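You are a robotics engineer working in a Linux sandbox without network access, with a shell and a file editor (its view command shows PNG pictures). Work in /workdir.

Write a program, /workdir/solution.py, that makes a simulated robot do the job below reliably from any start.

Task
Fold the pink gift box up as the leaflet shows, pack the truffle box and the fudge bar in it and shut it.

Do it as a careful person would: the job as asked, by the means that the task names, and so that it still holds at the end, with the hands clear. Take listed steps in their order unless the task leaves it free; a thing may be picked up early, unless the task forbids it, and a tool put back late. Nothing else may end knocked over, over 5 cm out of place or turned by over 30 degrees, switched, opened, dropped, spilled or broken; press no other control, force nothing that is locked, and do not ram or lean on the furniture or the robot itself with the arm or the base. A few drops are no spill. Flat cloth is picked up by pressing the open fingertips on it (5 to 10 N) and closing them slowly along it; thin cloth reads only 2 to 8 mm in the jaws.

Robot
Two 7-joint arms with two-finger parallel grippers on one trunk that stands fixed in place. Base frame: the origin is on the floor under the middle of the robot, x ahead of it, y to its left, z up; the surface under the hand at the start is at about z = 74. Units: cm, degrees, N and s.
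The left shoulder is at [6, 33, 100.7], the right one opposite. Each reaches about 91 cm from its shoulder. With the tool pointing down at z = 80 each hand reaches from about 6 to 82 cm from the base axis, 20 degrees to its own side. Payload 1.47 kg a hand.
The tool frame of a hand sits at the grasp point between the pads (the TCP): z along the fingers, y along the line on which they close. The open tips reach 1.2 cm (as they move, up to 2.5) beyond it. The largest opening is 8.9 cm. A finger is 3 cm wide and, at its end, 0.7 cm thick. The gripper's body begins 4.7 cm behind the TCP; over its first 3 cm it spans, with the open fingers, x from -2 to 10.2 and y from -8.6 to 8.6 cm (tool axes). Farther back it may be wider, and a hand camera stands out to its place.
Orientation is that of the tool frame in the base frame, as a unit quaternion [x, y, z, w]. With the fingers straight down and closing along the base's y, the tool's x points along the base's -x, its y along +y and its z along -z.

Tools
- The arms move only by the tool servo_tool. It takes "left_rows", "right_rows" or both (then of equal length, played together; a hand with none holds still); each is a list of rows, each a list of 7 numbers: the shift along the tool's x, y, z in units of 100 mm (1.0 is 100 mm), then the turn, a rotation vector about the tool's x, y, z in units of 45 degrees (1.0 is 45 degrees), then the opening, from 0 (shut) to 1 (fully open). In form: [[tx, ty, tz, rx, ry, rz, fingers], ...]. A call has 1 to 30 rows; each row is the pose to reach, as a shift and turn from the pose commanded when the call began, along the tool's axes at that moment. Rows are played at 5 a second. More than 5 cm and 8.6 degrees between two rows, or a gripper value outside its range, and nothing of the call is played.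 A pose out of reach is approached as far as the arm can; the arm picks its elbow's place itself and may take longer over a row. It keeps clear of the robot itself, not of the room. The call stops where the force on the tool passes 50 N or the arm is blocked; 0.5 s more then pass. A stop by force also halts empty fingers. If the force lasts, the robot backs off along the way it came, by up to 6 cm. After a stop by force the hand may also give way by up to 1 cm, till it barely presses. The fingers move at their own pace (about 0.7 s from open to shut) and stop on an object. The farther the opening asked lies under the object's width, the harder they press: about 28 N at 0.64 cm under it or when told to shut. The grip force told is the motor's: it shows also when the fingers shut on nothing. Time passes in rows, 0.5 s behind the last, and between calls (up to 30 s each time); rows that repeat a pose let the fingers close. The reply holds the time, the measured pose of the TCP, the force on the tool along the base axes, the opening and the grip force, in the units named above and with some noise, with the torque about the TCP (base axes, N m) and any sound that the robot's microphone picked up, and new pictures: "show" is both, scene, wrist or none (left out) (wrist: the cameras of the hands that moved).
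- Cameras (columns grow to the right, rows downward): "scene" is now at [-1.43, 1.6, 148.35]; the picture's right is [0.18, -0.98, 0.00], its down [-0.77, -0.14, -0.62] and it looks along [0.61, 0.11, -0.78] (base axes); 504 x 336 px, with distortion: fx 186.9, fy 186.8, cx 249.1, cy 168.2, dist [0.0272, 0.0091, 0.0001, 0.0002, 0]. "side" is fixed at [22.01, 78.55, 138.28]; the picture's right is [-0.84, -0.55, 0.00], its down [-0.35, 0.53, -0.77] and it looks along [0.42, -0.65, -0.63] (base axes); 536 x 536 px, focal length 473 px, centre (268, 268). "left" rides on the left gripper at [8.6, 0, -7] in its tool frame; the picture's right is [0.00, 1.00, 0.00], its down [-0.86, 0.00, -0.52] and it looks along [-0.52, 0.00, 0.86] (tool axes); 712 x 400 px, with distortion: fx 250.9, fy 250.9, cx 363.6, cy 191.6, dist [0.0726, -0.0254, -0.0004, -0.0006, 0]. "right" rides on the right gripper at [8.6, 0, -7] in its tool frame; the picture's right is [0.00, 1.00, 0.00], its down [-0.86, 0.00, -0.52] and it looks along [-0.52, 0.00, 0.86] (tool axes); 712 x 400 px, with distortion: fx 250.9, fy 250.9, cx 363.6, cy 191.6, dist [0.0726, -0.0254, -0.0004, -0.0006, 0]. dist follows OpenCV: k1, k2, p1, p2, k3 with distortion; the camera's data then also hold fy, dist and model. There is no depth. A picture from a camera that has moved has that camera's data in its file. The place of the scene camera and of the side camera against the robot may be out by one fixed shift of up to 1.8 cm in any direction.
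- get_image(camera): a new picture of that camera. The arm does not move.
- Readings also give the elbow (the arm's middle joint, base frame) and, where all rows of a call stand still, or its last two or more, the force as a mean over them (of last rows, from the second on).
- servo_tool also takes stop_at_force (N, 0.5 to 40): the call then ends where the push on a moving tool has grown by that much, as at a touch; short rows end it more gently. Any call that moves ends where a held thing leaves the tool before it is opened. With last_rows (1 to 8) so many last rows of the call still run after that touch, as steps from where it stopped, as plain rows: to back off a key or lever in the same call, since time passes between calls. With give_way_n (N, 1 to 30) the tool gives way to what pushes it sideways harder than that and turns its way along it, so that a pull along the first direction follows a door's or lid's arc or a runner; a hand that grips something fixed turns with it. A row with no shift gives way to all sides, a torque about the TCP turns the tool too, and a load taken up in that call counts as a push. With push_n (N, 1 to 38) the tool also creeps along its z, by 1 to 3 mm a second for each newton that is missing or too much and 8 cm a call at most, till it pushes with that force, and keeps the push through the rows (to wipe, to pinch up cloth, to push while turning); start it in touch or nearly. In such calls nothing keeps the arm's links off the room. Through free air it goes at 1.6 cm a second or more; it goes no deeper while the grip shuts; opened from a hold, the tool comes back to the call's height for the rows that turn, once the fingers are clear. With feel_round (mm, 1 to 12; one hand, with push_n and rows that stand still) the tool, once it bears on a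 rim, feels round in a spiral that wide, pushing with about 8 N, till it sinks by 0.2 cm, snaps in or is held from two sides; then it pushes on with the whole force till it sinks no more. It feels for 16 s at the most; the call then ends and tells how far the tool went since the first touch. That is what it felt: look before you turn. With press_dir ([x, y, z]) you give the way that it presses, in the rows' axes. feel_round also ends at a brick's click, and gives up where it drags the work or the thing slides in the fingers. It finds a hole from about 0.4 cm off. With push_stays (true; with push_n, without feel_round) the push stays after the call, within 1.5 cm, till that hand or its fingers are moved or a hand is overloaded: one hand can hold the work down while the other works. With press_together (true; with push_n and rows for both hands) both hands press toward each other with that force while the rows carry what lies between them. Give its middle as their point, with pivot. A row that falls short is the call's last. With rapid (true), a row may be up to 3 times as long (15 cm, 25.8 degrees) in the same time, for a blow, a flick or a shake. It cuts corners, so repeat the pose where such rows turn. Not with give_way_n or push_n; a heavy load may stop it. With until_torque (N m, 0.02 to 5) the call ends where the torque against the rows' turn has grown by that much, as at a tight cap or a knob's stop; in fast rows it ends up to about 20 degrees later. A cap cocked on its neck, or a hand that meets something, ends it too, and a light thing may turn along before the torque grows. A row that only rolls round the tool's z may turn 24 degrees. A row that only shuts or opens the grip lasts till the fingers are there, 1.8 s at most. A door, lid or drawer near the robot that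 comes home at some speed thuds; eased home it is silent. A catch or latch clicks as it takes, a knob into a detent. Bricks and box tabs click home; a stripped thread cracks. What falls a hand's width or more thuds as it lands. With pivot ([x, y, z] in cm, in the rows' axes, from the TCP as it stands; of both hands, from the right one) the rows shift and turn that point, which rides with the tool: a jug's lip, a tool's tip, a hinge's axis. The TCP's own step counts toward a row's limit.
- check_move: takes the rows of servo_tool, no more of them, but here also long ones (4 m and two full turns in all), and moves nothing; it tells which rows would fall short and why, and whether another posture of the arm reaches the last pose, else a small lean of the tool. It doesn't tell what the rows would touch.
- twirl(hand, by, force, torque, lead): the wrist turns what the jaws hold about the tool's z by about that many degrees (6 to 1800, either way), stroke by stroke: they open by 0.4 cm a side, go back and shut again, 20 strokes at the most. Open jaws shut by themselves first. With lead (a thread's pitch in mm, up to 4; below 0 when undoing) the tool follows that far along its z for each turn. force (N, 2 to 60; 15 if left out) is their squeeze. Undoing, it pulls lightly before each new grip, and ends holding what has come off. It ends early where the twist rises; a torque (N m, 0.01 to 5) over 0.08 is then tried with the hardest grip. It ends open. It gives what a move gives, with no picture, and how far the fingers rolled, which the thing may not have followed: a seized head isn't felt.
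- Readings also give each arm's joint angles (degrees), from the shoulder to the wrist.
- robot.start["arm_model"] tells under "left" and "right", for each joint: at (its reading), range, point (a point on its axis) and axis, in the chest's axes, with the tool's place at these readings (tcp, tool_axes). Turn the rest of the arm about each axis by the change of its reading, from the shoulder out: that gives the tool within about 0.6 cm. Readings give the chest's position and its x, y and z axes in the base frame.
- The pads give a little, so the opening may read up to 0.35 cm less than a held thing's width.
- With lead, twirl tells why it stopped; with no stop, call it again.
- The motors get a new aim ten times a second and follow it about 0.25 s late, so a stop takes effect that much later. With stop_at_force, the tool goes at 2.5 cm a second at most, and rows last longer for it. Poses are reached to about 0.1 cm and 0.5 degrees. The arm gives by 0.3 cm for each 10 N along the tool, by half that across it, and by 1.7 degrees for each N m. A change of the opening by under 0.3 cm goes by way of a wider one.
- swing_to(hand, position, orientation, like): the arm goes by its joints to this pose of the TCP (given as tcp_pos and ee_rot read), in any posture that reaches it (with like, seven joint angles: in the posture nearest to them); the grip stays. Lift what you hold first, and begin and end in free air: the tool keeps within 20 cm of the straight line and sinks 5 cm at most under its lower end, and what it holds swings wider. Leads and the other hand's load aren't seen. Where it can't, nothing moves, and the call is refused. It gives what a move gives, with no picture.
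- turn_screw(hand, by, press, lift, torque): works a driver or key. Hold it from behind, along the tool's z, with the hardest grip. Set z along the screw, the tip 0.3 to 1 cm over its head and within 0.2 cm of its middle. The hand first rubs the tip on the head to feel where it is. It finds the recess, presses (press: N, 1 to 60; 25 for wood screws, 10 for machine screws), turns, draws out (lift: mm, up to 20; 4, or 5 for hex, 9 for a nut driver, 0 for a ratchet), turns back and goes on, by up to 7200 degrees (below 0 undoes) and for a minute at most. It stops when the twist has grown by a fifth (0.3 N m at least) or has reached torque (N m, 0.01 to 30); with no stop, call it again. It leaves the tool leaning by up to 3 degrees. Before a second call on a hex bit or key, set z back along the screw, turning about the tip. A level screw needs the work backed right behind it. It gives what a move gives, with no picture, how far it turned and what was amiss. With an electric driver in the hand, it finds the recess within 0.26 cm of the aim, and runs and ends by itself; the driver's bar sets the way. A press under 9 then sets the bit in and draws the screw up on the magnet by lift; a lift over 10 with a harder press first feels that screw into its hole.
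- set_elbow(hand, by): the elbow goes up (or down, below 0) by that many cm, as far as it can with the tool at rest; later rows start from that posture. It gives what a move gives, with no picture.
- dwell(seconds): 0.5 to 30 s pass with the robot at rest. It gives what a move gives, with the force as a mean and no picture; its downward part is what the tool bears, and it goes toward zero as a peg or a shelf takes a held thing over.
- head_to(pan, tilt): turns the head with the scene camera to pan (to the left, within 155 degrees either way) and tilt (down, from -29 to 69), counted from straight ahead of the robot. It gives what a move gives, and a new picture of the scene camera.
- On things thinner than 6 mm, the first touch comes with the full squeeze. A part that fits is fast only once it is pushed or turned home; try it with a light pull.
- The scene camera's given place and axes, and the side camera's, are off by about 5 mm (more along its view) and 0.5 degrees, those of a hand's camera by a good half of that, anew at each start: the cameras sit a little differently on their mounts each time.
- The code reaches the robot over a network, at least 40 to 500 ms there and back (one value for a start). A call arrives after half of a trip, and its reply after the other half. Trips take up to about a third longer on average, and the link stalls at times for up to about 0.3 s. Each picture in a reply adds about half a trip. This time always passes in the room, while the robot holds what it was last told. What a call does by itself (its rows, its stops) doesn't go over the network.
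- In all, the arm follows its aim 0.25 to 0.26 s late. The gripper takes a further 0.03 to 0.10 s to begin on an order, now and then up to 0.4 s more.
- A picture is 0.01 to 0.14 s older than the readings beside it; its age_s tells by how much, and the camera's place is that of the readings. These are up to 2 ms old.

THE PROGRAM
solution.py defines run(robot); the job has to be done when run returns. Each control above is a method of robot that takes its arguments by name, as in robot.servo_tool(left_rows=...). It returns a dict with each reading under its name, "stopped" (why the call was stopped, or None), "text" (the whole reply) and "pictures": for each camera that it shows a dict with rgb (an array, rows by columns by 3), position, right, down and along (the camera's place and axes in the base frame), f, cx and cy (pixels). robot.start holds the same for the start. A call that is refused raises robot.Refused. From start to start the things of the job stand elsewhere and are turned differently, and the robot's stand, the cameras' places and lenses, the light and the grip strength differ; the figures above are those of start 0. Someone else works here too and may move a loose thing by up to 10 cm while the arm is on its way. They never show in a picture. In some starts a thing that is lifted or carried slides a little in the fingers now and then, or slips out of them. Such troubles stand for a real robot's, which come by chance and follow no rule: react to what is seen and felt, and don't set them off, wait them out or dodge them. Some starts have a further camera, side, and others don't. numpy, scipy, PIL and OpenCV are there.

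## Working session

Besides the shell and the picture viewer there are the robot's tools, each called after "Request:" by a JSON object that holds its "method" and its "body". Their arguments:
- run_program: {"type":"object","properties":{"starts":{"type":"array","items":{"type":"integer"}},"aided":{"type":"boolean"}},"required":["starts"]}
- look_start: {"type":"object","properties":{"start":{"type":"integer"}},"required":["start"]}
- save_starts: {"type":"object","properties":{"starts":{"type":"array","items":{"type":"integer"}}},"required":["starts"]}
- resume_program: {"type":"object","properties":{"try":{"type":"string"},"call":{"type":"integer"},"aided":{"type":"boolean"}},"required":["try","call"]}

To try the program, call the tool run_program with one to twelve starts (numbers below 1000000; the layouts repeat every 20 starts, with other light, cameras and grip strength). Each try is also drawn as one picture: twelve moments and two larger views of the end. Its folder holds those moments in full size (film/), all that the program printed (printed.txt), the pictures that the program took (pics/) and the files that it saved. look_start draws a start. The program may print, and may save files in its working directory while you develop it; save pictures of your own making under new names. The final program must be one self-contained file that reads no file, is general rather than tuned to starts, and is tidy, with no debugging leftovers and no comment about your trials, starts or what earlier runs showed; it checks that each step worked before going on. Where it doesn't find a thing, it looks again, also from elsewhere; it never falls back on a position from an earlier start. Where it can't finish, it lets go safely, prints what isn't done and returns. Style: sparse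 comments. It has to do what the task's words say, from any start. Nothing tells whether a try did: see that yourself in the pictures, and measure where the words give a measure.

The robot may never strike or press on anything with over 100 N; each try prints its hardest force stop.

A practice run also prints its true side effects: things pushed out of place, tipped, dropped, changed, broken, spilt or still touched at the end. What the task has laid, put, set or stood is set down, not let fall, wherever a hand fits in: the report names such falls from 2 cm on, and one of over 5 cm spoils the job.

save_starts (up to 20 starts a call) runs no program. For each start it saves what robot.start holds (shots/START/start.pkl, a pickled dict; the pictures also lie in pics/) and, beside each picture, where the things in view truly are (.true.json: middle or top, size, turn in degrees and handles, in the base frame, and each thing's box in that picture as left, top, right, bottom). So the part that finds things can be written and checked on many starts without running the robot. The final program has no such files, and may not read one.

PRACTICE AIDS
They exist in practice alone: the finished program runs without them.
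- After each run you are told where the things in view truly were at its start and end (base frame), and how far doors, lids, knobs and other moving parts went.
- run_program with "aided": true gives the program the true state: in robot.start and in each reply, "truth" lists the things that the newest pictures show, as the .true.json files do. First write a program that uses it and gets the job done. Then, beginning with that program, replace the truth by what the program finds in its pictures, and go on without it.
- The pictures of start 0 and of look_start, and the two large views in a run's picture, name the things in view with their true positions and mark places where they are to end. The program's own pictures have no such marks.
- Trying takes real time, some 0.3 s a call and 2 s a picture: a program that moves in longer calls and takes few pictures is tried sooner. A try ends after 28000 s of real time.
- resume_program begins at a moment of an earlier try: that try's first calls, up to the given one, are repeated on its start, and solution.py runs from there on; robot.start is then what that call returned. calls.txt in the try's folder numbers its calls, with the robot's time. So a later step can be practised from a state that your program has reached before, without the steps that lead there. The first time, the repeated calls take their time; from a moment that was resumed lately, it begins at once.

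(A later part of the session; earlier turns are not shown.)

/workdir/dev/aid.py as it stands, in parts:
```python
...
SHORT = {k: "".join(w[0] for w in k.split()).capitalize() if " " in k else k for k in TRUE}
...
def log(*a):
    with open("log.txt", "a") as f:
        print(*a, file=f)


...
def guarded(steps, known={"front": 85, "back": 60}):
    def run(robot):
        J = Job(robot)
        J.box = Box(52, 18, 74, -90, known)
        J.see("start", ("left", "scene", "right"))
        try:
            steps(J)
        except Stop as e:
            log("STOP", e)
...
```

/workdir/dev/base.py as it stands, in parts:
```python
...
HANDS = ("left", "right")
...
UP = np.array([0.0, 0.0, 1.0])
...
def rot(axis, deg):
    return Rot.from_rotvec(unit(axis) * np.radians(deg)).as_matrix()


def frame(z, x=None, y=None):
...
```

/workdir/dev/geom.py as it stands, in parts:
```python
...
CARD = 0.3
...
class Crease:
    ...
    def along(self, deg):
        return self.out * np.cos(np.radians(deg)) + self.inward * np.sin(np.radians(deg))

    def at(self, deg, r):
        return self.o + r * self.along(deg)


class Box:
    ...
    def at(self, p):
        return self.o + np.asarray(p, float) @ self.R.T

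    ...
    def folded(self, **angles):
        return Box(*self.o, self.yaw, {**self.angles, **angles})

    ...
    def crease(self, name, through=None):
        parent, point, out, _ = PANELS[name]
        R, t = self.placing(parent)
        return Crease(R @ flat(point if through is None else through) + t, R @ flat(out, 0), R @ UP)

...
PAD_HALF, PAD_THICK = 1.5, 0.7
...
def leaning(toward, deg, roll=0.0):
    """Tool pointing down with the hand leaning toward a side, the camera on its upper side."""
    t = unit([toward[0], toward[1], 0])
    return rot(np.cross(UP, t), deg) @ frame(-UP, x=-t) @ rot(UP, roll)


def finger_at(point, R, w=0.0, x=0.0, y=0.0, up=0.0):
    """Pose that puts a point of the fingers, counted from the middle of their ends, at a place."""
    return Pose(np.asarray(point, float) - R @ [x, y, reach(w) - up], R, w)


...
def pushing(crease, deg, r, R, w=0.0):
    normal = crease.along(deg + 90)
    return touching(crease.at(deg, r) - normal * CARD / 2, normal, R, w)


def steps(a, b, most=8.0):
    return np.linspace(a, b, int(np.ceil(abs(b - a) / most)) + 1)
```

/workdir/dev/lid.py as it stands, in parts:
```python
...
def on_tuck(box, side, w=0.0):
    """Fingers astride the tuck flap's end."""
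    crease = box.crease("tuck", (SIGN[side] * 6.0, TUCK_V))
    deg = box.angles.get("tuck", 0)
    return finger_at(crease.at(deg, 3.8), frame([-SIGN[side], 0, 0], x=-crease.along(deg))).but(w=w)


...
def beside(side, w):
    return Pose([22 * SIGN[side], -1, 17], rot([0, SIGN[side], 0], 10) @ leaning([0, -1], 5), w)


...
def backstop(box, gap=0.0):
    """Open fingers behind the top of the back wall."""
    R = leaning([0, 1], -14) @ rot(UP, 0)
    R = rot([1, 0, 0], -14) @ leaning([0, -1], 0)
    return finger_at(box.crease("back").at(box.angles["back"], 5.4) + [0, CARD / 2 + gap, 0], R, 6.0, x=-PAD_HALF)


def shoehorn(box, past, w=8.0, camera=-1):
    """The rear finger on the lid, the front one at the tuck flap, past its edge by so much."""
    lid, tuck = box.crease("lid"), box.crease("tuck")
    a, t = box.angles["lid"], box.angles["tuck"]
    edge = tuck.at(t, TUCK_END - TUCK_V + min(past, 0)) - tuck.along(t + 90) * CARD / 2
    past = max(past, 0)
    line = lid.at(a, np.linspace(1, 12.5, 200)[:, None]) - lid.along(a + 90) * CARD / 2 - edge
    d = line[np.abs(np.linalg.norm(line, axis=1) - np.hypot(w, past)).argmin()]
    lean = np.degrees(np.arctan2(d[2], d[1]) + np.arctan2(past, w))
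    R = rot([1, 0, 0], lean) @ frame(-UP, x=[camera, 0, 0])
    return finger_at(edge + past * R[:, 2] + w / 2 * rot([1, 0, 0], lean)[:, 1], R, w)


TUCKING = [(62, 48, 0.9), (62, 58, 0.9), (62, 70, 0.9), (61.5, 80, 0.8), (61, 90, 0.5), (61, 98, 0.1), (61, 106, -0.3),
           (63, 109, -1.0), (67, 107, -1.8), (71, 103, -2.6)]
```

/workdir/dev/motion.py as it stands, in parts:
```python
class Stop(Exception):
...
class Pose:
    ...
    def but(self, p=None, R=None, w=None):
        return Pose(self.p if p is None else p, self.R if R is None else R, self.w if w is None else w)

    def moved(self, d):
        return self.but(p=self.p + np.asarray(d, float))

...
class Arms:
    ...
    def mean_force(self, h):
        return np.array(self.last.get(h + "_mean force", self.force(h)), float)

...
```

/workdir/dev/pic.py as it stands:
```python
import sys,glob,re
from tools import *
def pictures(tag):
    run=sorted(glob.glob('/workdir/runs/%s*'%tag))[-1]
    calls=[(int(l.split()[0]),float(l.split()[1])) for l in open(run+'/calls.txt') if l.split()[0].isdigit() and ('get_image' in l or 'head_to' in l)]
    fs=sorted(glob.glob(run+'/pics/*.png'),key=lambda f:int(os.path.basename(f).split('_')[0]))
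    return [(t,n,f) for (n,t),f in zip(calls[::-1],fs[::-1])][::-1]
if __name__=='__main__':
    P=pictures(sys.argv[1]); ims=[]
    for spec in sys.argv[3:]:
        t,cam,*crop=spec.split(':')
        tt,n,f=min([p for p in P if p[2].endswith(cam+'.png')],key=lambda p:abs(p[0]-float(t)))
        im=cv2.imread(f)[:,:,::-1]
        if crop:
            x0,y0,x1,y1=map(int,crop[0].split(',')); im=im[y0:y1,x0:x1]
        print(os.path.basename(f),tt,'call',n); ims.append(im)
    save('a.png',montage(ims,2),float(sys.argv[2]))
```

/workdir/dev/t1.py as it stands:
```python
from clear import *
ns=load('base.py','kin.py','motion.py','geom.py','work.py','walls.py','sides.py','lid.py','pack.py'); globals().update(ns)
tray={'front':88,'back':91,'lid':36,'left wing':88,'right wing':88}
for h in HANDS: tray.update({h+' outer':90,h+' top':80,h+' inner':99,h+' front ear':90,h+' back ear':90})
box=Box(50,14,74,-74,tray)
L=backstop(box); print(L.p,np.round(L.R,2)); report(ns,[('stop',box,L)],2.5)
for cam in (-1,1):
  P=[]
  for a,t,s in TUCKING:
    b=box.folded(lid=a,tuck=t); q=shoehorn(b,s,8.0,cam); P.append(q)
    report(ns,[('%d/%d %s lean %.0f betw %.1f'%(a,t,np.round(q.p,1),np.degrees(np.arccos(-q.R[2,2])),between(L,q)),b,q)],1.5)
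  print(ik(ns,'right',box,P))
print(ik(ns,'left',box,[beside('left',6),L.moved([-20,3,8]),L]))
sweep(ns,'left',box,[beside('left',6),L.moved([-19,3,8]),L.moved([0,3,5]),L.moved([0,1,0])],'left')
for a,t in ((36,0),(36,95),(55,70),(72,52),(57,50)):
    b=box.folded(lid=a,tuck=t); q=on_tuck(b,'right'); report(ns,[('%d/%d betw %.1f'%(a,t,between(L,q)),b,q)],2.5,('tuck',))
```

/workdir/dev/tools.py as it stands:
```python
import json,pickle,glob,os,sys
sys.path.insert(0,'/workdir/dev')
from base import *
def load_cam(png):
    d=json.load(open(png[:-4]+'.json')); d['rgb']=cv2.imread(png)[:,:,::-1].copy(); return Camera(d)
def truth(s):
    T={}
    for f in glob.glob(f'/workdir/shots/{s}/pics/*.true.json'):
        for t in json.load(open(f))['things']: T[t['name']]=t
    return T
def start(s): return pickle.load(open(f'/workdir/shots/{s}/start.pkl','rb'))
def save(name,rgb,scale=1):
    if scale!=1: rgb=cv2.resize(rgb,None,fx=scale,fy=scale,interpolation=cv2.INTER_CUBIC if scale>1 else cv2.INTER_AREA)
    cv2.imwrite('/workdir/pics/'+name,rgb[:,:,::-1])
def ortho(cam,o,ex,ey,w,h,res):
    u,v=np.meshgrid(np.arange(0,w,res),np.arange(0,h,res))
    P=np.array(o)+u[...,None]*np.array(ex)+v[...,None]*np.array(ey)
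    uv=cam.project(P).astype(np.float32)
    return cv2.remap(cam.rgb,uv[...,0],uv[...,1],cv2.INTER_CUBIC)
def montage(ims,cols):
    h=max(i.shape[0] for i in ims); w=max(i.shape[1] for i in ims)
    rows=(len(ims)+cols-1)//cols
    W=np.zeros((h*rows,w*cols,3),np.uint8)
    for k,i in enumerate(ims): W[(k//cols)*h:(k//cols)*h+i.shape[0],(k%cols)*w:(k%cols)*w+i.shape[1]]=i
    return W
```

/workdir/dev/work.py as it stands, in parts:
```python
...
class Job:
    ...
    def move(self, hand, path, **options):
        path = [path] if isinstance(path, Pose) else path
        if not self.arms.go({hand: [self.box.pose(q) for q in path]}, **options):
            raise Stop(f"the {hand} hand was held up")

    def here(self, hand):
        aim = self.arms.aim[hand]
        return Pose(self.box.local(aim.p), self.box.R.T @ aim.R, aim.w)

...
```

```bash
cd /workdir/dev; python3 - <<'EOF'
s=open('lid.py').read()
s=s.replace("""    R = leaning([0, 1], -14) @ rot(UP, 0)
    R = rot([1, 0, 0], -14) @ leaning([0, -1], 0)
""","""    R = leaning([0, -1], -18)
""")
s=s[:s.index("TUCKING")]+"""TUCKING = [(62, 48, 0.9, 8.2), (62, 58, 0.9, 7.8), (62, 70, 0.9, 7.4), (61.5, 80, 0.8, 7.0), (61, 90, 0.5, 6.6), (61, 98, 0.1, 6.2),
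           (61, 106, -0.3, 5.8), (63, 109, -1.0, 5.4), (67, 107, -1.8, 5.0), (71, 103, -2.6, 4.6)]
"""
open('lid.py','w').write(s)
s=open('t1.py').read()
s=s.replace("for a,t,s in TUCKING","for a,t,s,w in TUCKING").replace("shoehorn(b,s,8.0,cam)","shoehorn(b,s,w,cam)").replace("for cam in (-1,1)","for cam in (-1,)")
open('t1.py','w').write(s)
EOF
python3 t1.py | head -14
cat > e15.py <<'EOF'


def state(J, tag, cams=("left", "right", "scene"), keep=False):
    box = J.box
    J.see(tag, cams)
    seen = J.box
    if not keep:
        J.box = box
    log("     ", " ".join("%s=%.0f" % (SHORT[k], seen.angles[k]) for k in ("front", "back", "lid", "tuck", "left wing", "right wing")),
        [(round(J.arms.last[h + "_gripper_width"], 2), np.round(J.box.R.T @ J.arms.mean_force(h), 1).tolist()) for h in HANDS],
        J.arms.last.get("heard", ""))


def bend_tuck(J):
    box = J.box
    stop = backstop(box)
    J.move("left", [stop.moved([-19, 3, 8]), stop.moved([0, 3, 5]), stop.moved([0, 1, 0]), stop, stop])
    grip = on_tuck(box, "right", 4.0)
    J.move("right", [grip.moved([9, 0, 0]), grip.moved([4, 0, 0]), grip, grip, grip.but(w=0), grip.but(w=0)])
    state(J, "tuck gripped")
    if J.arms.last["right_gripper_width"] < 0.15:
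        raise Stop("no tuck")
    path = [on_tuck(box.folded(tuck=t), "right") for t in steps(0, 95)]
    J.move("right", path + path[-1:] * 2)
    state(J, "tuck")
    lid = box.angles["lid"]
    path = [on_tuck(box.folded(lid=lid + s * (68 - lid), tuck=95 - 43 * s), "right") for s in np.linspace(0, 1, 8)]
    J.move("right", path + path[-1:] * 2)
    state(J, "lowered")
    path = [on_tuck(box.folded(lid=a, tuck=50), "right") for a in steps(68, 52, 4)]
    J.move("right", path + [path[-1].but(w=2.0)] * 2 + [path[-1].but(w=2.0).moved([8, 0, 0]), beside("right", 8.2)])
    state(J, "tuck left")


def shut(J):
    box = J.box
    path = [shoehorn(box.folded(lid=a, tuck=t), past, w) for a, t, past, w in TUCKING]
    J.move("right", [path[0].moved([18, -2, 9]), path[0].moved([0, -1, 7]), path[0].moved([0, -1, 2]), path[0].moved([0, -0.7, 0])] + path[:1] * 3, cm=3.5)
    state(J, "on")
    for i, j in ((1, 3), (3, 5), (5, 7), (7, 8), (8, 10)):
        J.move("right", path[i:j] + path[j - 1:j] * 2, cm=0.7)
        state(J, "tucking %d %d" % TUCKING[j - 1][:2])
    q = J.here("right")
    J.move("right", [q.but(w=6)] * 3 + [q.but(w=6).moved([0, -1, 5]), q.but(w=0).moved([0, -1, 6])])
    state(J, "entered")
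    for a, b in ((66, 82), (82, 87), (87, 89), (89, 91), (91, 93), (93, 95)):
        path = [pushing(box.crease("lid"), a, 10.0, rot([1, 0, 0], 12) @ frame(-UP, x=[-1, 0, 0])) for a in steps(a, b, 3)]
        J.move("right", path + path[-1:] * 3)
        heard = J.arms.last.get("heard")
        state(J, "shutting %d %s" % (b, heard))
        if J.arms.mean_force("right")[2] > 15:
            break
    q = J.here("right")
    J.move("right", [q.moved([0, 0, z]) for z in (0.3, 0.6, 1, 2, 4, 8)] + [q.moved([18, -2, 10])])
    q = J.here("left")
    J.move("left", [q.moved([0, 1.5, 0]), q.moved([0, 3, 8]), q.moved([-19, 3, 10])])
    state(J, "end")
    J.arms.robot.dwell(seconds=20)
    state(J, "later")


@guarded
def run(J):
    bend_tuck(J)
    shut(J)
EOF
sed -i 's/J.box = Box(52, 18, 74, -90, known)/J.box = Box(50, 14, 74, -74, known)/' aid.py
./build.sh base.py kin.py motion.py geom.py work.py walls.py sides.py table.py pack.py lid.py aid.py e15.py
```

```text
[0.         8.78127747 7.08287075] [[ 0.    1.    0.  ]
 [ 0.95  0.   -0.31]
 [-0.31  0.   -0.95]]
stop w6.0 pad+/back:0.0 pad-/back:0.0 pad+/lid:0.3 pad-/lid:0.3
62/48 [ 0.  -6.3 11.8] lean 10 betw 5.7 w8.2 pad+/lid:0.0 pad-/tuck:0.0
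62/58 [ 0.  -6.4 11.4] lean 18 betw 7.0 w7.8 pad+/lid:0.0 pad-/tuck:0.0
62/70 [ 0.  -6.3 11. ] lean 26 betw 8.2 w7.4 pad+/lid:0.0 pad-/tuck:0.0
61/80 [ 0.  -6.1 10.8] lean 32 betw 8.4 w7.0 pad+/lid:0.0 pad-/tuck:0.0 pad-/front:1.4
61/90 [ 0.  -5.9 10.8] lean 37 betw 8.4 w6.6 pad+/lid:0.0 pad-/tuck:0.0 pad-/front:0.8 pad+/tuck:1.4
61/98 [ 0.  -5.9 10.8] lean 41 betw 8.6 w6.2 pad+/lid:0.0 pad-/tuck:0.0 pad-/front:0.5 pad+/tuck:1.1
61/106 [ 0.  -5.2 10.8] lean 38 betw 8.1 w5.8 pad-/tuck:0.0 pad+/lid:0.0 pad-/front:0.5
63/109 [ 0.  -4.6 10.8] lean 32 betw 7.5 w5.4 pad-/tuck:0.0 pad+/lid:0.0 pad-/front:0.8
67/107 [ 0.  -4.8 10.7] lean 28 betw 7.0 w5.0 pad+/lid:0.0 pad-/tuck:0.0 pad-/front:0.7
71/103 [ 0.  -5.1 10.5] lean 25 betw 6.7 w4.6 pad-/tuck:0.0 pad+/lid:0.0 pad-/front:0.7
```

Request:
{"method": "resume_program", "body": {"try": "034_start7", "call": 443, "aided": true}}

```text
start 7: the program ran to its end; ended at 594 s after 21 calls; force stops 0; side effects: none; picture: runs/035_start7/film.png
truly, at the start (base frame, cm): pink gift box middle [48.2, 17.1, 74.1], turned -87.0 degrees; truffle box middle [61.8, -11.3, 76.1], turned 131.0 degrees; pink gift box inside top [48.6, 17.2, 74.3], turned -87.0 degrees; fudge bar middle [54.0, -19.0, 76.1], turned 138.0 degrees; pink gift box left front ear middle [37.7, 30.0, 74.1], turned to -0.0 degrees (shut 90.0, open 0.0); pink gift box left outer wall middle [47.4, 31.1, 74.1], turned to 0.0 degrees (shut 90.0, open 0.0); pink gift box right inner wall middle [49.5, -3.7, 74.1], turned to 0.0 degrees (shut 90.0, open 0.0); pink gift box left wall top middle [47.2, 34.6, 74.1], turned to 0.0 degrees (shut 90.0, open 0.0); marble slab middle [57.9, -15.2, 74.6], turned 135.0 degrees; pink gift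 box front wall middle [38.4, 16.6, 74.1], turned to 0.0 degrees (shut 90.0, open 0.0); pink gift box left inner wall middle [47.0, 38.0, 74.1], turned to 0.0 degrees (shut 90.0, open 0.0); pink gift box right wall top middle [49.3, -0.3, 74.1], turned to 0.0 degrees (shut 90.0, open 0.0); pink gift box left back ear middle [57.1, 31.2, 74.1], turned to 0.0 degrees (shut 90.0, open 0.0); pink gift box right front ear middle [39.4, 3.1, 74.1], turned to -0.0 degrees (shut 90.0, open 0.0); pink gift box right outer wall middle [49.0, 3.2, 74.1], turned to 0.0 degrees (shut 90.0, open 0.0); pink gift box back wall middle [58.0, 17.7, 74.1], turned to -0.0 degrees (shut 90.0, open 0.0)
truly, at the end (base frame, cm): pink gift box middle [50.2, 14.4, 74.1], turned -73.0 degrees; truffle box middle [49.0, 17.5, 75.2], turned -164.0 degrees; fudge bar middle [50.9, 11.3, 75.2], turned 16.0 degrees; pink gift box back wall middle [56.5, 16.2, 77.3], turned to 91.2 degrees (shut 90.0, open 0.0); pink gift box tuck flap middle [44.2, 12.6, 88.3], turned to 48.9 degrees (shut 90.0, open 0.0); pink gift box lid middle [51.6, 14.8, 84.6], turned to 49.1 degrees (shut 90.0, open 0.0); pink gift box left lid wing middle [47.3, 23.7, 82.9], turned to 88.0 degrees (shut 90.0, open 0.0); pink gift box right lid wing middle [52.9, 4.9, 82.9], turned to 88.0 degrees (shut 90.0, open 0.0); pink gift box left wall top middle [47.2, 24.4, 80.5], turned to 81.4 degrees (shut 90.0, open 0.0); pink gift box right wall top middle [53.2, 4.3, 80.5], turned to 80.6 degrees (shut 90.0, open 0.0); pink gift box left inner wall middle [47.3, 24.1, 77.4], turned to 97.9 degrees (shut 90.0, open 0.0); pink gift box right inner wall middle [53.1, 4.6, 77.5], turned to 98.7 degrees (shut 90.0, open 0.0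); pink gift box left outer wall middle [47.1, 24.8, 77.3], turned to 89.6 degrees (shut 90.0, open 0.0); pink gift box right outer wall middle [53.3, 4.0, 77.3], turned to 89.6 degrees (shut 90.0, open 0.0); pink gift box front wall middle [43.7, 12.4, 77.3], turned to 88.4 degrees (shut 90.0, open 0.0); pink gift box left front ear middle [43.6, 23.4, 77.3], turned to 89.6 degrees (shut 90.0, open 0.0)
truly, parts that move: pink gift box left front ear turns from 90 (shut) to 0 (open) degrees: -0 at the start, -0 to 89.6 on the way, 89.6 at the end; pink gift box left outer wall turns from 90 (shut) to 0 (open) degrees: 0 at the start, 0 to 89.6 on the way, 89.6 at the end; pink gift box right inner wall turns from 90 (shut) to 0 (open) degrees: 0 at the start, 0 to 98.9 on the way, 98.7 at the end; pink gift box left wall top turns from 90 (shut) to 0 (open) degrees: 0 at the start, 0 to 81.5 on the way, 81.4 at the end; pink gift box front wall turns from 90 (shut) to 0 (open) degrees: 0 at the start, 0 to 88.4 on the way, 88.4 at the end; pink gift box left inner wall turns from 90 (shut) to 0 (open) degrees: 0 at the start, 0 to 97.9 on the way, 97.9 at the end; pink gift box right wall top turns from 90 (shut) to 0 (open) degrees: 0 at the start, 0 to 80.6 on the way, 80.6 at the end; pink gift box left back ear turns from 90 (shut) to 0 (open) degrees: 0 at the start, 0 to 89.6 on the way, 89.6 at the end
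```

```bash
cd /workdir/dev; ./lg 1 260
```

```text
== 035_start7/
start [t=568] front=88 back=91 lid=37 Lo=90 Lt=81 Li=98 Lfe=90 Lbe=90 Lw=86 Ro=90 Rt=81 Ri=99 Rw=86 moved [-0.4, 0.3] 0.6
tuck gripped [t=577] lid=35
      front=88 back=91 lid=35 tuck=2 Lw=86 Rw=86 [(5.98, [0.1, -0.0, 0.0]), (0.29, [-0.5, 0.0, 0.1])] 
tuck [t=581] tuck=93 moved [0.1, 0.2] 0.3
      front=88 back=91 lid=37 tuck=93 Lw=87 Rw=87 [(5.98, [-0.2, 3.1, -0.8]), (0.33, [1.2, -4.1, 1.9])] 
lowered [t=584] lid=68 tuck=52 Lw=88 Rw=88
      front=88 back=91 lid=68 tuck=52 Lw=88 Rw=88 [(5.98, [-0.5, 1.7, 0.0]), (0.33, [0.4, -0.7, 2.2])] 
tuck left [t=589] lid=49 tuck=49 Lw=88 Rw=88 moved [0.2, 0.0] -0.0
      front=88 back=91 lid=49 tuck=49 Lw=88 Rw=88 [(5.98, [0.0, 0.7, -0.2]), (8.25, [0.1, 0.1, 0.5])] 
   ! {'right': 6.9} right hand out of reach, approached as far as the arm can: row 18 (row 18: the arm would meet the other arm; short by 0.4 cm and 0.0 degrees)
STOP the right hand was held up
```

```bash
cd /workdir/dev; python3 - <<'EOF'
s=open('lid.py').read()
s=s.replace("""    R = leaning([0, -1], -18)
    return finger_at(box.crease("back").at(box.angles["back"], 5.4) + [0, CARD / 2 + gap, 0], R, 6.0, x=-PAD_HALF)
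""","""    R = rot([1, 0, 0], -12) @ rot([0, 1, 0], -35) @ leaning([0, -1], 0)
    return finger_at(box.crease("back").at(box.angles["back"], 4.5) + [0, CARD / 2 + gap, 0], R, 3.6, x=-PAD_HALF)
""")
open('lid.py','w').write(s)
s=open('e15.py').read()
s=s.replace("stop.moved([-19, 3, 8]), stop.moved([0, 3, 5]), stop.moved([0, 1, 0])","stop.moved([-19, 3, 8]), stop.moved([-3, 3, 4]), stop.moved([0, 1, 0])")
open('e15.py','w').write(s)
EOF
sed -i 's/L.moved(\[0,3,5\])/L.moved([-3,3,4])/' t1.py; python3 t1.py | head -20;./build.sh base.py kin.py motion.py geom.py work.py walls.py sides.py table.py pack.py lid.py aid.py e15.py
```

```text
[-1.40067366  8.60458573  6.29410352] [[ 0.    0.82  0.57]
 [ 0.98  0.12 -0.17]
 [-0.21  0.56 -0.8 ]]
stop w3.6 pad-/back:0.0 pad+/back:0.2 body/lid:0.3 pad-/lid:0.4 pad+/lid:0.4 link-/back:0.5 link-/lid:0.6 link-/lw:0.8 link-/li:0.9 link-/lt:1.0 link-/lo:1.0 link-/lbe:1.0 body/back:1.1 body/lw:1.2 body/li:2.0 body/lt:2.1 body/lbe:2.4
62/48 [ 0.  -6.3 11.8] lean 10 betw 6.3 w8.2 pad+/lid:0.0 pad-/tuck:0.0
62/58 [ 0.  -6.4 11.4] lean 18 betw 7.2 w7.8 pad+/lid:0.0 pad-/tuck:0.0
62/70 [ 0.  -6.3 11. ] lean 26 betw 7.4 w7.4 pad+/lid:0.0 pad-/tuck:0.0
61/80 [ 0.  -6.1 10.8] lean 32 betw 7.5 w7.0 pad+/lid:0.0 pad-/tuck:0.0 pad-/front:1.4
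61/90 [ 0.  -5.9 10.8] lean 37 betw 7.5 w6.6 pad+/lid:0.0 pad-/tuck:0.0 pad-/front:0.8 pad+/tuck:1.4
61/98 [ 0.  -5.9 10.8] lean 41 betw 7.6 w6.2 pad+/lid:0.0 pad-/tuck:0.0 pad-/front:0.5 pad+/tuck:1.1
61/106 [ 0.  -5.2 10.8] lean 38 betw 7.2 w5.8 pad-/tuck:0.0 pad+/lid:0.0 pad-/front:0.5
63/109 [ 0.  -4.6 10.8] lean 32 betw 7.0 w5.4 pad-/tuck:0.0 pad+/lid:0.0 pad-/front:0.8
67/107 [ 0.  -4.8 10.7] lean 28 betw 7.1 w5.0 pad+/lid:0.0 pad-/tuck:0.0 pad-/front:0.7
71/103 [ 0.  -5.1 10.5] lean 25 betw 6.8 w4.6 pad-/tuck:0.0 pad+/lid:0.0 pad-/front:0.7
miss 0.0  lo [53, 21, -10, 106, -75, 20, -49] hi [61, 24, -1, 119, -8, 42, 15]
miss 0.0  lo [-20, -20, -2, 110, 12, 45, -19] hi [-2, 28, 8, 149, 48, 70, 1]
left ['7.8 pad+/lid', '3.5 pad-/left wing', '0.6 pad-/back']
   miss 0.0  lo [-22, -20, -2, 108, 12, 45, -18] hi [-2, 29, 7, 149, 47, 69, 1]
36/0 betw 12.4 w0.0 pad+/lid:2.2 pad-/lid:2.2 link+/lid:2.5 link-/lid:2.5
36/95 betw 11.6 w0.0 pad+/rw:0.1 link+/rw:0.3 pad-/rw:1.3 link-/rw:1.6
```

Request:
{"method": "resume_program", "body": {"try": "034_start7", "call": 443, "aided": true}}

```text
start 7: the program ran to its end; ended at 612 s after 49 calls; force stops 0; side effects: gift lid is still touched; gift flap is still touched; picture: runs/036_start7/film.png
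truly, at the start (base frame, cm): pink gift box middle [48.2, 17.1, 74.1], turned -87.0 degrees; truffle box middle [61.8, -11.3, 76.1], turned 131.0 degrees; pink gift box inside top [48.6, 17.2, 74.3], turned -87.0 degrees; fudge bar middle [54.0, -19.0, 76.1], turned 138.0 degrees; pink gift box left front ear middle [37.7, 30.0, 74.1], turned to -0.0 degrees (shut 90.0, open 0.0); pink gift box left outer wall middle [47.4, 31.1, 74.1], turned to 0.0 degrees (shut 90.0, open 0.0); pink gift box right inner wall middle [49.5, -3.7, 74.1], turned to 0.0 degrees (shut 90.0, open 0.0); pink gift box left wall top middle [47.2, 34.6, 74.1], turned to 0.0 degrees (shut 90.0, open 0.0); marble slab middle [57.9, -15.2, 74.6], turned 135.0 degrees; pink gift box front wall middle [38.4, 16.6, 74.1], turned to 0.0 degrees (shut 90.0, open 0.0); pink gift box left inner wall middle [47.0, 38.0, 74.1], turned to 0.0 degrees (shut 90.0, open 0.0); pink gift box right wall top middle [49.3, -0.3, 74.1], turned to 0.0 degrees (shut 90.0, open 0.0); pink gift box left back ear middle [57.1, 31.2, 74.1], turned to 0.0 degrees (shut 90.0, open 0.0); pink gift box right front ear middle [39.4, 3.1, 74.1], turned to -0.0 degrees (shut 90.0, open 0.0); pink gift box right outer wall middle [49.0, 3.2, 74.1], turned to 0.0 degrees (shut 90.0, open 0.0); pink gift box back wall middle [58.0, 17.7, 74.1], turned to -0.0 degrees (shut 90.0, open 0.0)
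truly, at the end (base frame, cm): pink gift box middle [44.6, 13.0, 74.2], turned -74.0 degrees; truffle box middle [43.9, 16.4, 75.3], turned -164.0 degrees; pink gift box inside top [45.0, 13.1, 74.4], turned -74.0 degrees; fudge bar middle [45.7, 10.0, 75.3], turned 16.0 degrees; pink gift box lid middle [49.6, 14.5, 86.8], turned to 12.6 degrees (shut 90.0, open 0.0); pink gift box tuck flap middle [48.4, 14.1, 90.3], turned to 172.0 degrees (shut 90.0, open 0.0); pink gift box back wall middle [51.0, 14.9, 77.3], turned to 90.9 degrees (shut 90.0, open 0.0); pink gift box left lid wing middle [44.6, 24.6, 86.5], turned to 53.5 degrees (shut 90.0, open 0.0); pink gift box right lid wing middle [50.9, 3.3, 86.5], turned to 52.2 degrees (shut 90.0, open 0.0); pink gift box left wall top middle [41.7, 23.1, 80.6], turned to 81.6 degrees (shut 90.0, open 0.0); pink gift box right wall top middle [47.6, 2.9, 80.6], turned to 81.6 degrees (shut 90.0, open 0.0); pink gift box left inner wall middle [41.8, 22.8, 77.5], turned to 97.6 degrees (shut 90.0, open 0.0); pink gift box right inner wall middle [47.5, 3.3, 77.5], turned to 97.7 degrees (shut 90.0, open 0.0); pink gift box front wall middle [38.2, 11.1, 77.4], turned to 88.4 degrees (shut 90.0, open 0.0); pink gift box left outer wall middle [41.6, 23.4, 77.4], turned to 89.6 degrees (shut 90.0, open 0.0); pink gift box right outer wall middle [47.7, 2.6, 77.4], turned to 89.6 degrees (shut 90.0, open 0.0)
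truly, parts that move: pink gift box left front ear turns from 90 (shut) to 0 (open) degrees: -0 at the start, -0 to 89.6 on the way, 89.6 at the end; pink gift box left outer wall turns from 90 (shut) to 0 (open) degrees: 0 at the start, 0 to 89.6 on the way, 89.6 at the end; pink gift box right inner wall turns from 90 (shut) to 0 (open) degrees: 0 at the start, 0 to 98.7 on the way, 97.7 at the end; pink gift box left wall top turns from 90 (shut) to 0 (open) degrees: 0 at the start, 0 to 81.6 on the way, 81.6 at the end; pink gift box front wall turns from 90 (shut) to 0 (open) degrees: 0 at the start, 0 to 88.4 on the way, 88.4 at the end; pink gift box left inner wall turns from 90 (shut) to 0 (open) degrees: 0 at the start, 0 to 97.9 on the way, 97.6 at the end; pink gift box right wall top turns from 90 (shut) to 0 (open) degrees: 0 at the start, 0 to 81.6 on the way, 81.6 at the end; pink gift box left back ear turns from 90 (shut) to 0 (open) degrees: 0 at the start, 0 to 0 on the way, 0 at the end
```

```bash
cd /workdir/dev; ./lg 1 260
```

```text
== 036_start7/
start [t=568] front=88 back=91 lid=37 Lo=90 Lt=81 Li=98 Lw=86 Ro=90 Rt=81 Ri=99 Rw=86 moved [-0.4, 0.3] 0.6
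tuck gripped [t=577] lid=34 moved [-0.0, -0.4] 0.0
      front=88 back=91 lid=34 tuck=2 Lw=86 Rw=86 [(3.59, [0.2, 0.2, -0.1]), (0.26, [-0.5, 0.1, -0.3])] 
tuck [t=581] tuck=93 moved [0.1, -0.1] 1.2
      front=88 back=91 lid=38 tuck=93 Lw=87 Rw=87 [(3.65, [-0.9, 4.0, -1.0]), (0.32, [0.8, -4.8, 2.5])] 
lowered [t=584] lid=68 tuck=52 Lw=88 Rw=88 moved [0.1, -0.2] 0.6
      front=88 back=91 lid=68 tuck=52 Lw=88 Rw=88 [(3.62, [-0.8, 2.7, 0.8]), (0.32, [0.3, -1.8, 3.0])] 
tuck left [t=590] lid=53 tuck=49 Rw=88 moved [0.1, -0.3] 0.9
      front=88 back=91 lid=53 tuck=49 Lw=86 Rw=88 [(3.62, [-0.2, -0.2, 0.5]), (8.16, [-0.1, 0.3, -0.2])] 
on [t=596] lid=57 tuck=57 Lw=88 Rw=88 Lfe=90 moved [0.1, -0.3] 0.6
      front=88 back=91 lid=57 tuck=57 Lw=88 Rw=88 [(3.62, [-0.2, 1.9, 0.4]), (8.3, [0.1, -2.8, 4.7])] 
tucking 62 70 [t=599] lid=58 tuck=67 Lw=88 Lfe=90 moved [0.1, -0.5] 0.4
      front=88 back=91 lid=58 tuck=67 Lw=88 Rw=86 [(3.62, [0.1, -0.1, -0.2]), (7.66, [-0.5, -0.3, 3.6])] 
tucking 61 90 [t=600] lid=57 tuck=82 Lw=88 Lfe=90 moved [0.1, -0.5] 0.6
      front=88 back=91 lid=57 tuck=82 Lw=88 Rw=86 [(3.62, [0.0, 0.2, 0.2]), (6.92, [-1.2, -0.9, 3.5])] 
tucking 61 106 [t=603] lid=53 tuck=91 Lw=88 Lfe=90 moved [0.1, -0.2] 0.4
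      front=88 back=91 lid=53 tuck=91 Lw=88 Rw=86 [(3.62, [0.3, 2.5, -0.4]), (6.53, [0.3, -4.3, 10.6])] 
tucking 63 109 [t=604] lid=57 tuck=85 Lw=88 Lfe=90 moved [0.1, 0.1] 0.3 tilt 5
      front=88 back=91 lid=57 tuck=85 Lw=88 Rw=86 [(3.62, [1.3, 8.1, -2.8]), (6.82, [3.2, -8.3, 17.2])] 
tucking 71 103 [t=606] lid=61 tuck=72 Lw=88 Lfe=90 moved [0.0, 0.2] 0.1 tilt 6
      front=88 back=91 lid=61 tuck=72 Lw=88 Rw=86 [(3.62, [1.0, 8.8, -3.4]), (7.46, [2.3, -9.3, 16.6])] 
entered [t=609] lid=21 tuck=104 Lw=78 Rw=78 Lfe=90 Rfe=90 moved [0.3, -5.5] 0.2
      front=88 back=91 lid=21 tuck=104 Lw=78 Rw=78 [(3.62, [0.2, 0.0, 0.5]), (5.68, [0.5, 1.0, -1.5])] 
   ! {'right': 4.3} stopped in row 11 (right hand): the arm was blocked; the commanded pose is now the measured one
STOP the right hand was held up
```

```bash
cd /workdir/dev; ls /workdir/runs/036*/film; python3 pic.py 036 1.3 596:right 600:right 603:right 606:right; ls /workdir/runs/036*/pics | head -5
```

```text
00_564s.png
01_568s.png
02_577s.png
03_584s.png
04_590s.png
05_597s.png
06_599s.png
07_601s.png
08_603s.png
09_607s.png
10_609s.png
11_612s.png
523_right.png 596.4 call 466
531_right.png 600.8 call 474
535_right.png 603.1 call 478
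543_right.png 606.6 call 486
501_left.json
501_left.png
502_scene.json
502_scene.png
503_right.json
```

View /workdir/pics/a.png

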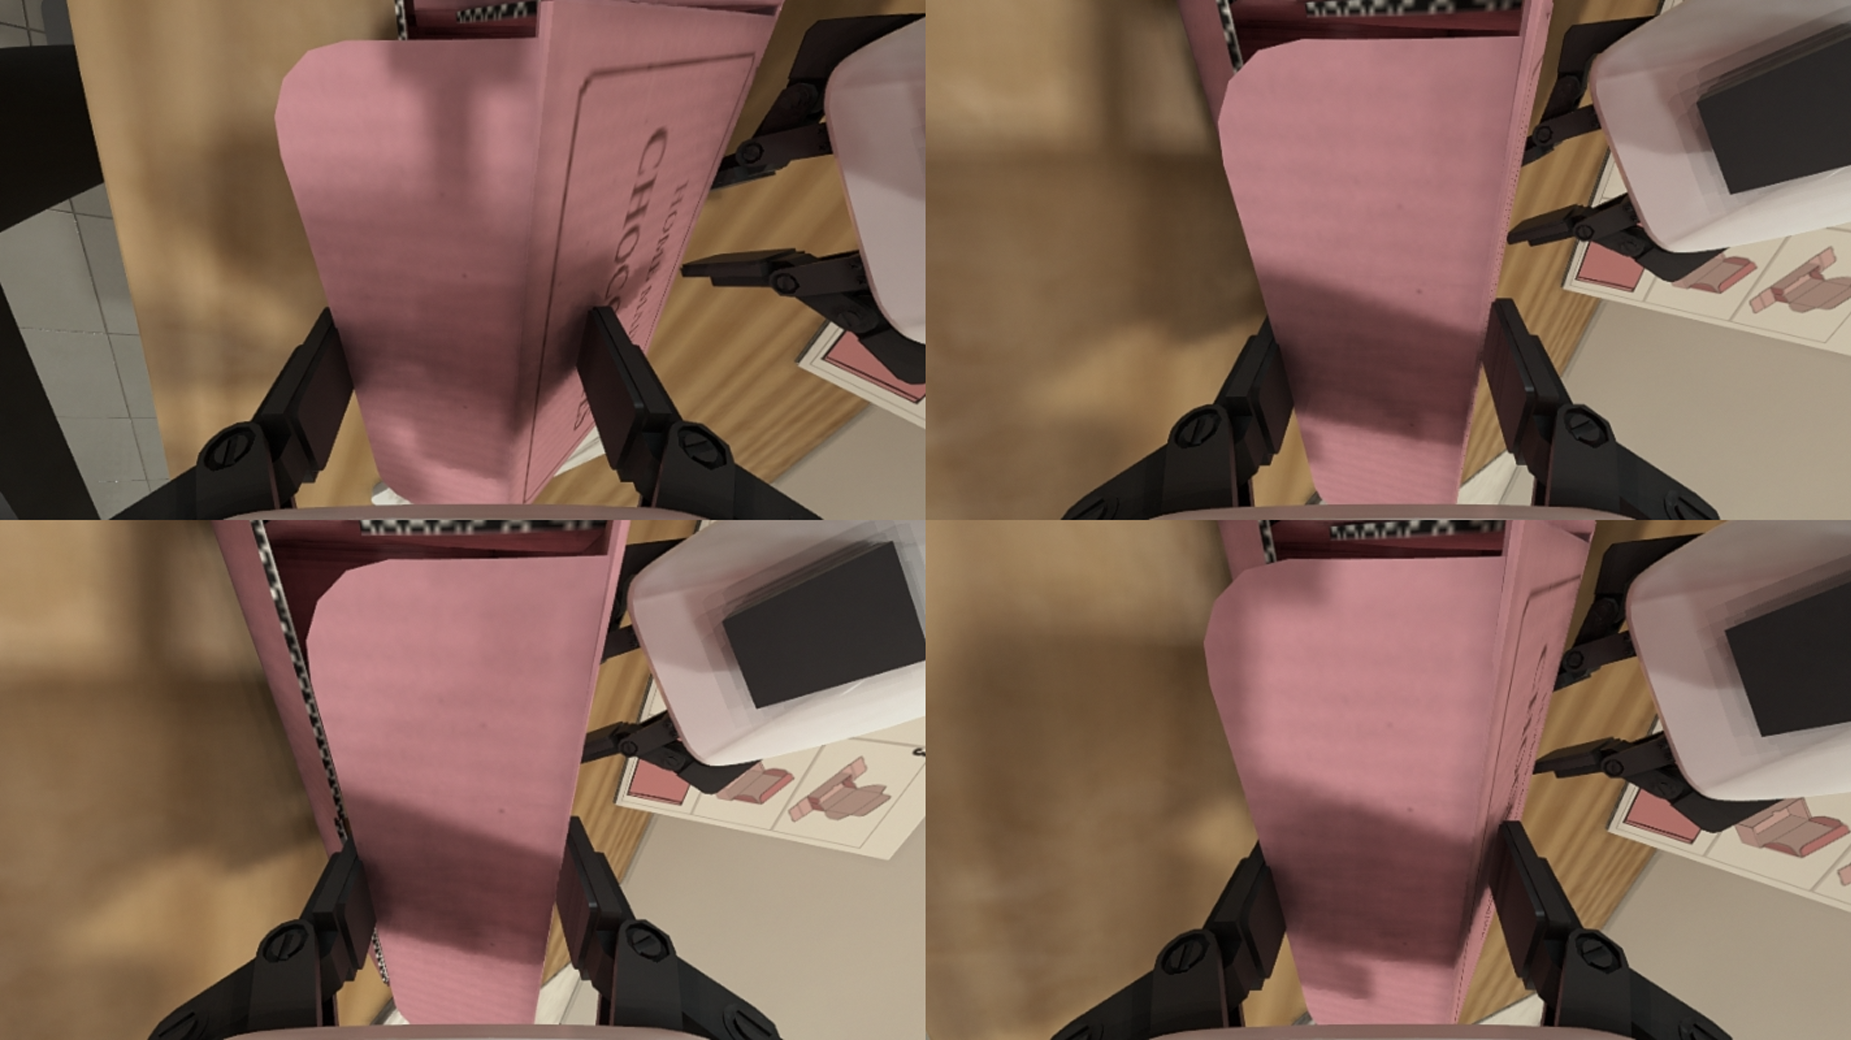

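```bash
cd /workdir/dev
python3 - <<'EOF'
s=open('lid.py').read()
s=s.replace("R = rot([1, 0, 0], -12) @ rot([0, 1, 0], -35) @ leaning([0, -1], 0)","R = rot([0, 1, 0], -35) @ leaning([0, -1], -14)")
s=s[:s.index("def shoehorn")]+'''def steering(box, r, lean, w=7.0):
    """The front fingertip on the tuck flap, the rear one over the lid."""
    crease, deg = box.crease("tuck"), box.angles["tuck"]
    R, normal = rot([1, 0, 0], lean) @ frame(-UP, x=[-1, 0, 0]), crease.along(deg + 90)
    sunk = max(0.0, -PAD_THICK * R[:, 1] @ normal)
    return finger_at(crease.at(deg, r) - normal * (CARD / 2 + sunk), R, w, y=-w / 2)


TUCKING = [(53, 48, 4.2, 28), (54, 60, 4.2, 28), (55, 72, 4.2, 28), (56, 82, 4.2, 28), (57, 92, 4.2, 28), (58, 101, 4.2, 28),
           (60, 108, 4.2, 28), (63, 110, 4.2, 26), (66, 108, 4.0, 22), (70, 104, 3.3, 14), (74, 101, 2.4, 9)]
'''
open('lid.py','w').write(s)
s=open('t1.py').read()
s=s.replace("shoehorn(b,s,w,cam)","steering(b,s,w)")
open('t1.py','w').write(s)
s=open('e15.py').read()
s=s.replace("shoehorn(box.folded(lid=a, tuck=t), past, w) for a, t, past, w in TUCKING","steering(box.folded(lid=a, tuck=t), r, lean) for a, t, r, lean in TUCKING")
s=s.replace("path[0].moved([18, -2, 9]), path[0].moved([0, -1, 7]), path[0].moved([0, -1, 2]), path[0].moved([0, -0.7, 0])]","path[0].moved([18, 0, 6]), path[0].moved([0, 0, 4]), path[0].moved([0, 0, 1.5])]")
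s=s.replace("((1, 3), (3, 5), (5, 7), (7, 8), (8, 10))","((1, 3), (3, 5), (5, 7), (7, 9), (9, 11))")
s=s.replace("""[q.but(w=6)] * 3 + [q.but(w=6).moved([0, -1, 5]), q.but(w=0).moved([0, -1, 6])])""","""[q.moved([0, -1, 0.5]), q.moved([0, -2, 6]), q.but(w=0).moved([0, -2, 6]), q.but(w=0).moved([0, -1, 6])])""")
s=s.replace("beside(\"right\", 8.2)","beside(\"right\", 7)")
open('e15.py','w').write(s)
EOF
python3 t1.py | head -18;./build.sh base.py kin.py motion.py geom.py work.py walls.py sides.py table.py pack.py lid.py aid.py e15.py
```

```text
[-1.15092662  8.76768103  6.29300818] [[ 0.14  0.82  0.56]
 [ 0.97  0.   -0.24]
 [-0.2   0.57 -0.79]]
stop w3.6 pad+/back:0.0 pad-/back:0.0 pad+/lid:0.2 pad-/lid:0.9 link-/back:1.1 body/lid:1.2 link-/lid:1.2 body/back:1.3 body/lw:1.8 link-/lw:2.1 link-/lo:2.1 body/li:2.2 link-/lbe:2.2 body/lt:2.2 link-/li:2.3 link-/lt:2.3
53/48 [ 0.  -5.9 16.8] lean 28 betw 7.5 w7.0 pad-/tuck:0.0
54/60 [ 0.  -5.7 15.6] lean 28 betw 7.2 w7.0 pad-/tuck:0.0
55/72 [ 0.  -5.4 14.5] lean 28 betw 6.8 w7.0 pad-/tuck:0.0
56/82 [ 0.  -5.  13.7] lean 28 betw 6.6 w7.0 pad-/tuck:0.0
57/92 [ 0.  -4.4 13. ] lean 28 betw 6.2 w7.0 pad-/tuck:0.0
58/101 [ 0.  -3.9 12.5] lean 28 betw 5.9 w7.0 pad-/tuck:0.0
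60/108 [ 0.  -3.5 11.9] lean 28 betw 5.8 w7.0 pad-/tuck:0.0
63/110 [ 0.  -3.3 11.2] lean 26 betw 5.9 w7.0 pad-/tuck:0.0 pad-/front:1.3 pad+/lid:1.4
66/108 [ 0.  -3.3 10.6] lean 22 betw 5.7 w7.0 pad-/tuck:0.0 pad-/front:0.8 pad+/lid:0.9
70/104 [ 0.  -3.2 10. ] lean 14 betw 4.5 w7.0 pad-/tuck:0.0 pad+/lid:0.4 pad-/front:0.8 pad-/lid:1.1
74/101 [ 0.  -3.1  9.8] lean 9 betw 3.7 w7.0 pad-/tuck:0.0 pad+/lid:0.3 pad-/lid:0.6 pad-/front:0.9
miss 0.0  lo [51, 15, -7, 98, -34, 24, -52] hi [57, 31, -1, 116, -6, 43, -25]
miss 0.0  lo [-20, -20, -2, 105, 12, 45, -24] hi [-2, 30, 7, 149, 44, 75, 1]
left ['7.7 pad+/lid', '3.7 pad-/left wing', '0.9 pad-/back']
```

Request:
{"method": "resume_program", "body": {"try": "034_start7", "call": 443, "aided": true}}

```text
start 7: the program ran to its end; ended at 648 s after 78 calls; force stops 0; side effects: none; picture: runs/037_start7/film.png
truly, at the start (base frame, cm): pink gift box middle [48.2, 17.1, 74.1], turned -87.0 degrees; truffle box middle [61.8, -11.3, 76.1], turned 131.0 degrees; pink gift box inside top [48.6, 17.2, 74.3], turned -87.0 degrees; fudge bar middle [54.0, -19.0, 76.1], turned 138.0 degrees; pink gift box left front ear middle [37.7, 30.0, 74.1], turned to -0.0 degrees (shut 90.0, open 0.0); pink gift box left outer wall middle [47.4, 31.1, 74.1], turned to 0.0 degrees (shut 90.0, open 0.0); pink gift box right inner wall middle [49.5, -3.7, 74.1], turned to 0.0 degrees (shut 90.0, open 0.0); pink gift box left wall top middle [47.2, 34.6, 74.1], turned to 0.0 degrees (shut 90.0, open 0.0); marble slab middle [57.9, -15.2, 74.6], turned 135.0 degrees; pink gift box front wall middle [38.4, 16.6, 74.1], turned to 0.0 degrees (shut 90.0, open 0.0); pink gift box left inner wall middle [47.0,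 38.0, 74.1], turned to 0.0 degrees (shut 90.0, open 0.0); pink gift box right wall top middle [49.3, -0.3, 74.1], turned to 0.0 degrees (shut 90.0, open 0.0); pink gift box left back ear middle [57.1, 31.2, 74.1], turned to 0.0 degrees (shut 90.0, open 0.0); pink gift box right front ear middle [39.4, 3.1, 74.1], turned to -0.0 degrees (shut 90.0, open 0.0); pink gift box right outer wall middle [49.0, 3.2, 74.1], turned to 0.0 degrees (shut 90.0, open 0.0); pink gift box back wall middle [58.0, 17.7, 74.1], turned to -0.0 degrees (shut 90.0, open 0.0)
truly, at the end (base frame, cm): pink gift box middle [49.9, 14.1, 74.1], turned -73.0 degrees; pink gift box right wall top middle [53.0, 4.1, 80.5], turned to 80.7 degrees (shut 90.0, open 0.0); pink gift box right lid wing middle [52.3, 4.6, 80.5], turned to 88.5 degrees (shut 90.0, open 0.0); pink gift box right front ear middle [49.4, 3.0, 77.3], turned to 89.6 degrees (shut 90.0, open 0.0); pink gift box right outer wall middle [53.1, 3.7, 77.3], turned to 89.6 degrees (shut 90.0, open 0.0); pink gift box right inner wall middle [52.9, 4.4, 77.5], turned to 98.5 degrees (shut 90.0, open 0.0); pink gift box left wall top middle [46.7, 24.1, 80.5], turned to 81.4 degrees (shut 90.0, open 0.0); pink gift box left lid wing middle [46.4, 23.3, 80.5], turned to 88.5 degrees (shut 90.0, open 0.0); pink gift box tuck flap middle [42.1, 11.7, 83.6], turned to 47.8 degrees (shut 90.0, open 0.0); pink gift box left outer wall middle [46.6, 24.5, 77.3], turned to 89.6 degrees (shut 90.0, open 0.0); pink gift box lid middle [50.3, 14.2, 82.7], turned to 68.6 degrees (shut 90.0, open 0.0); marble slab middle [57.9, -15.2, 74.6], turned 135.0 degrees; pink gift box front wall middle [43.4, 12.1, 77.3], turned to 88.4 degrees (shut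 90.0, open 0.0); pink gift box back wall middle [56.2, 16.1, 77.3], turned to 91.2 degrees (shut 90.0, open 0.0); gift box leaflet middle [90.8, 26.1, 87.3], turned -75.0 degrees
truly, parts that move: pink gift box left front ear turns from 90 (shut) to 0 (open) degrees: -0 at the start, -0 to 89.6 on the way, 89.6 at the end; pink gift box left outer wall turns from 90 (shut) to 0 (open) degrees: 0 at the start, 0 to 89.6 on the way, 89.6 at the end; pink gift box right inner wall turns from 90 (shut) to 0 (open) degrees: 0 at the start, 0 to 98.7 on the way, 98.5 at the end; pink gift box left wall top turns from 90 (shut) to 0 (open) degrees: 0 at the start, 0 to 81.4 on the way, 81.4 at the end; pink gift box front wall turns from 90 (shut) to 0 (open) degrees: 0 at the start, 0 to 88.4 on the way, 88.4 at the end; pink gift box left inner wall turns from 90 (shut) to 0 (open) degrees: 0 at the start, 0 to 97.9 on the way, 97.8 at the end; pink gift box right wall top turns from 90 (shut) to 0 (open) degrees: 0 at the start, 0 to 80.7 on the way, 80.7 at the end; pink gift box left back ear turns from 90 (shut) to 0 (open) degrees: 0 at the start, 0 to 0 on the way, 0 at the end
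```

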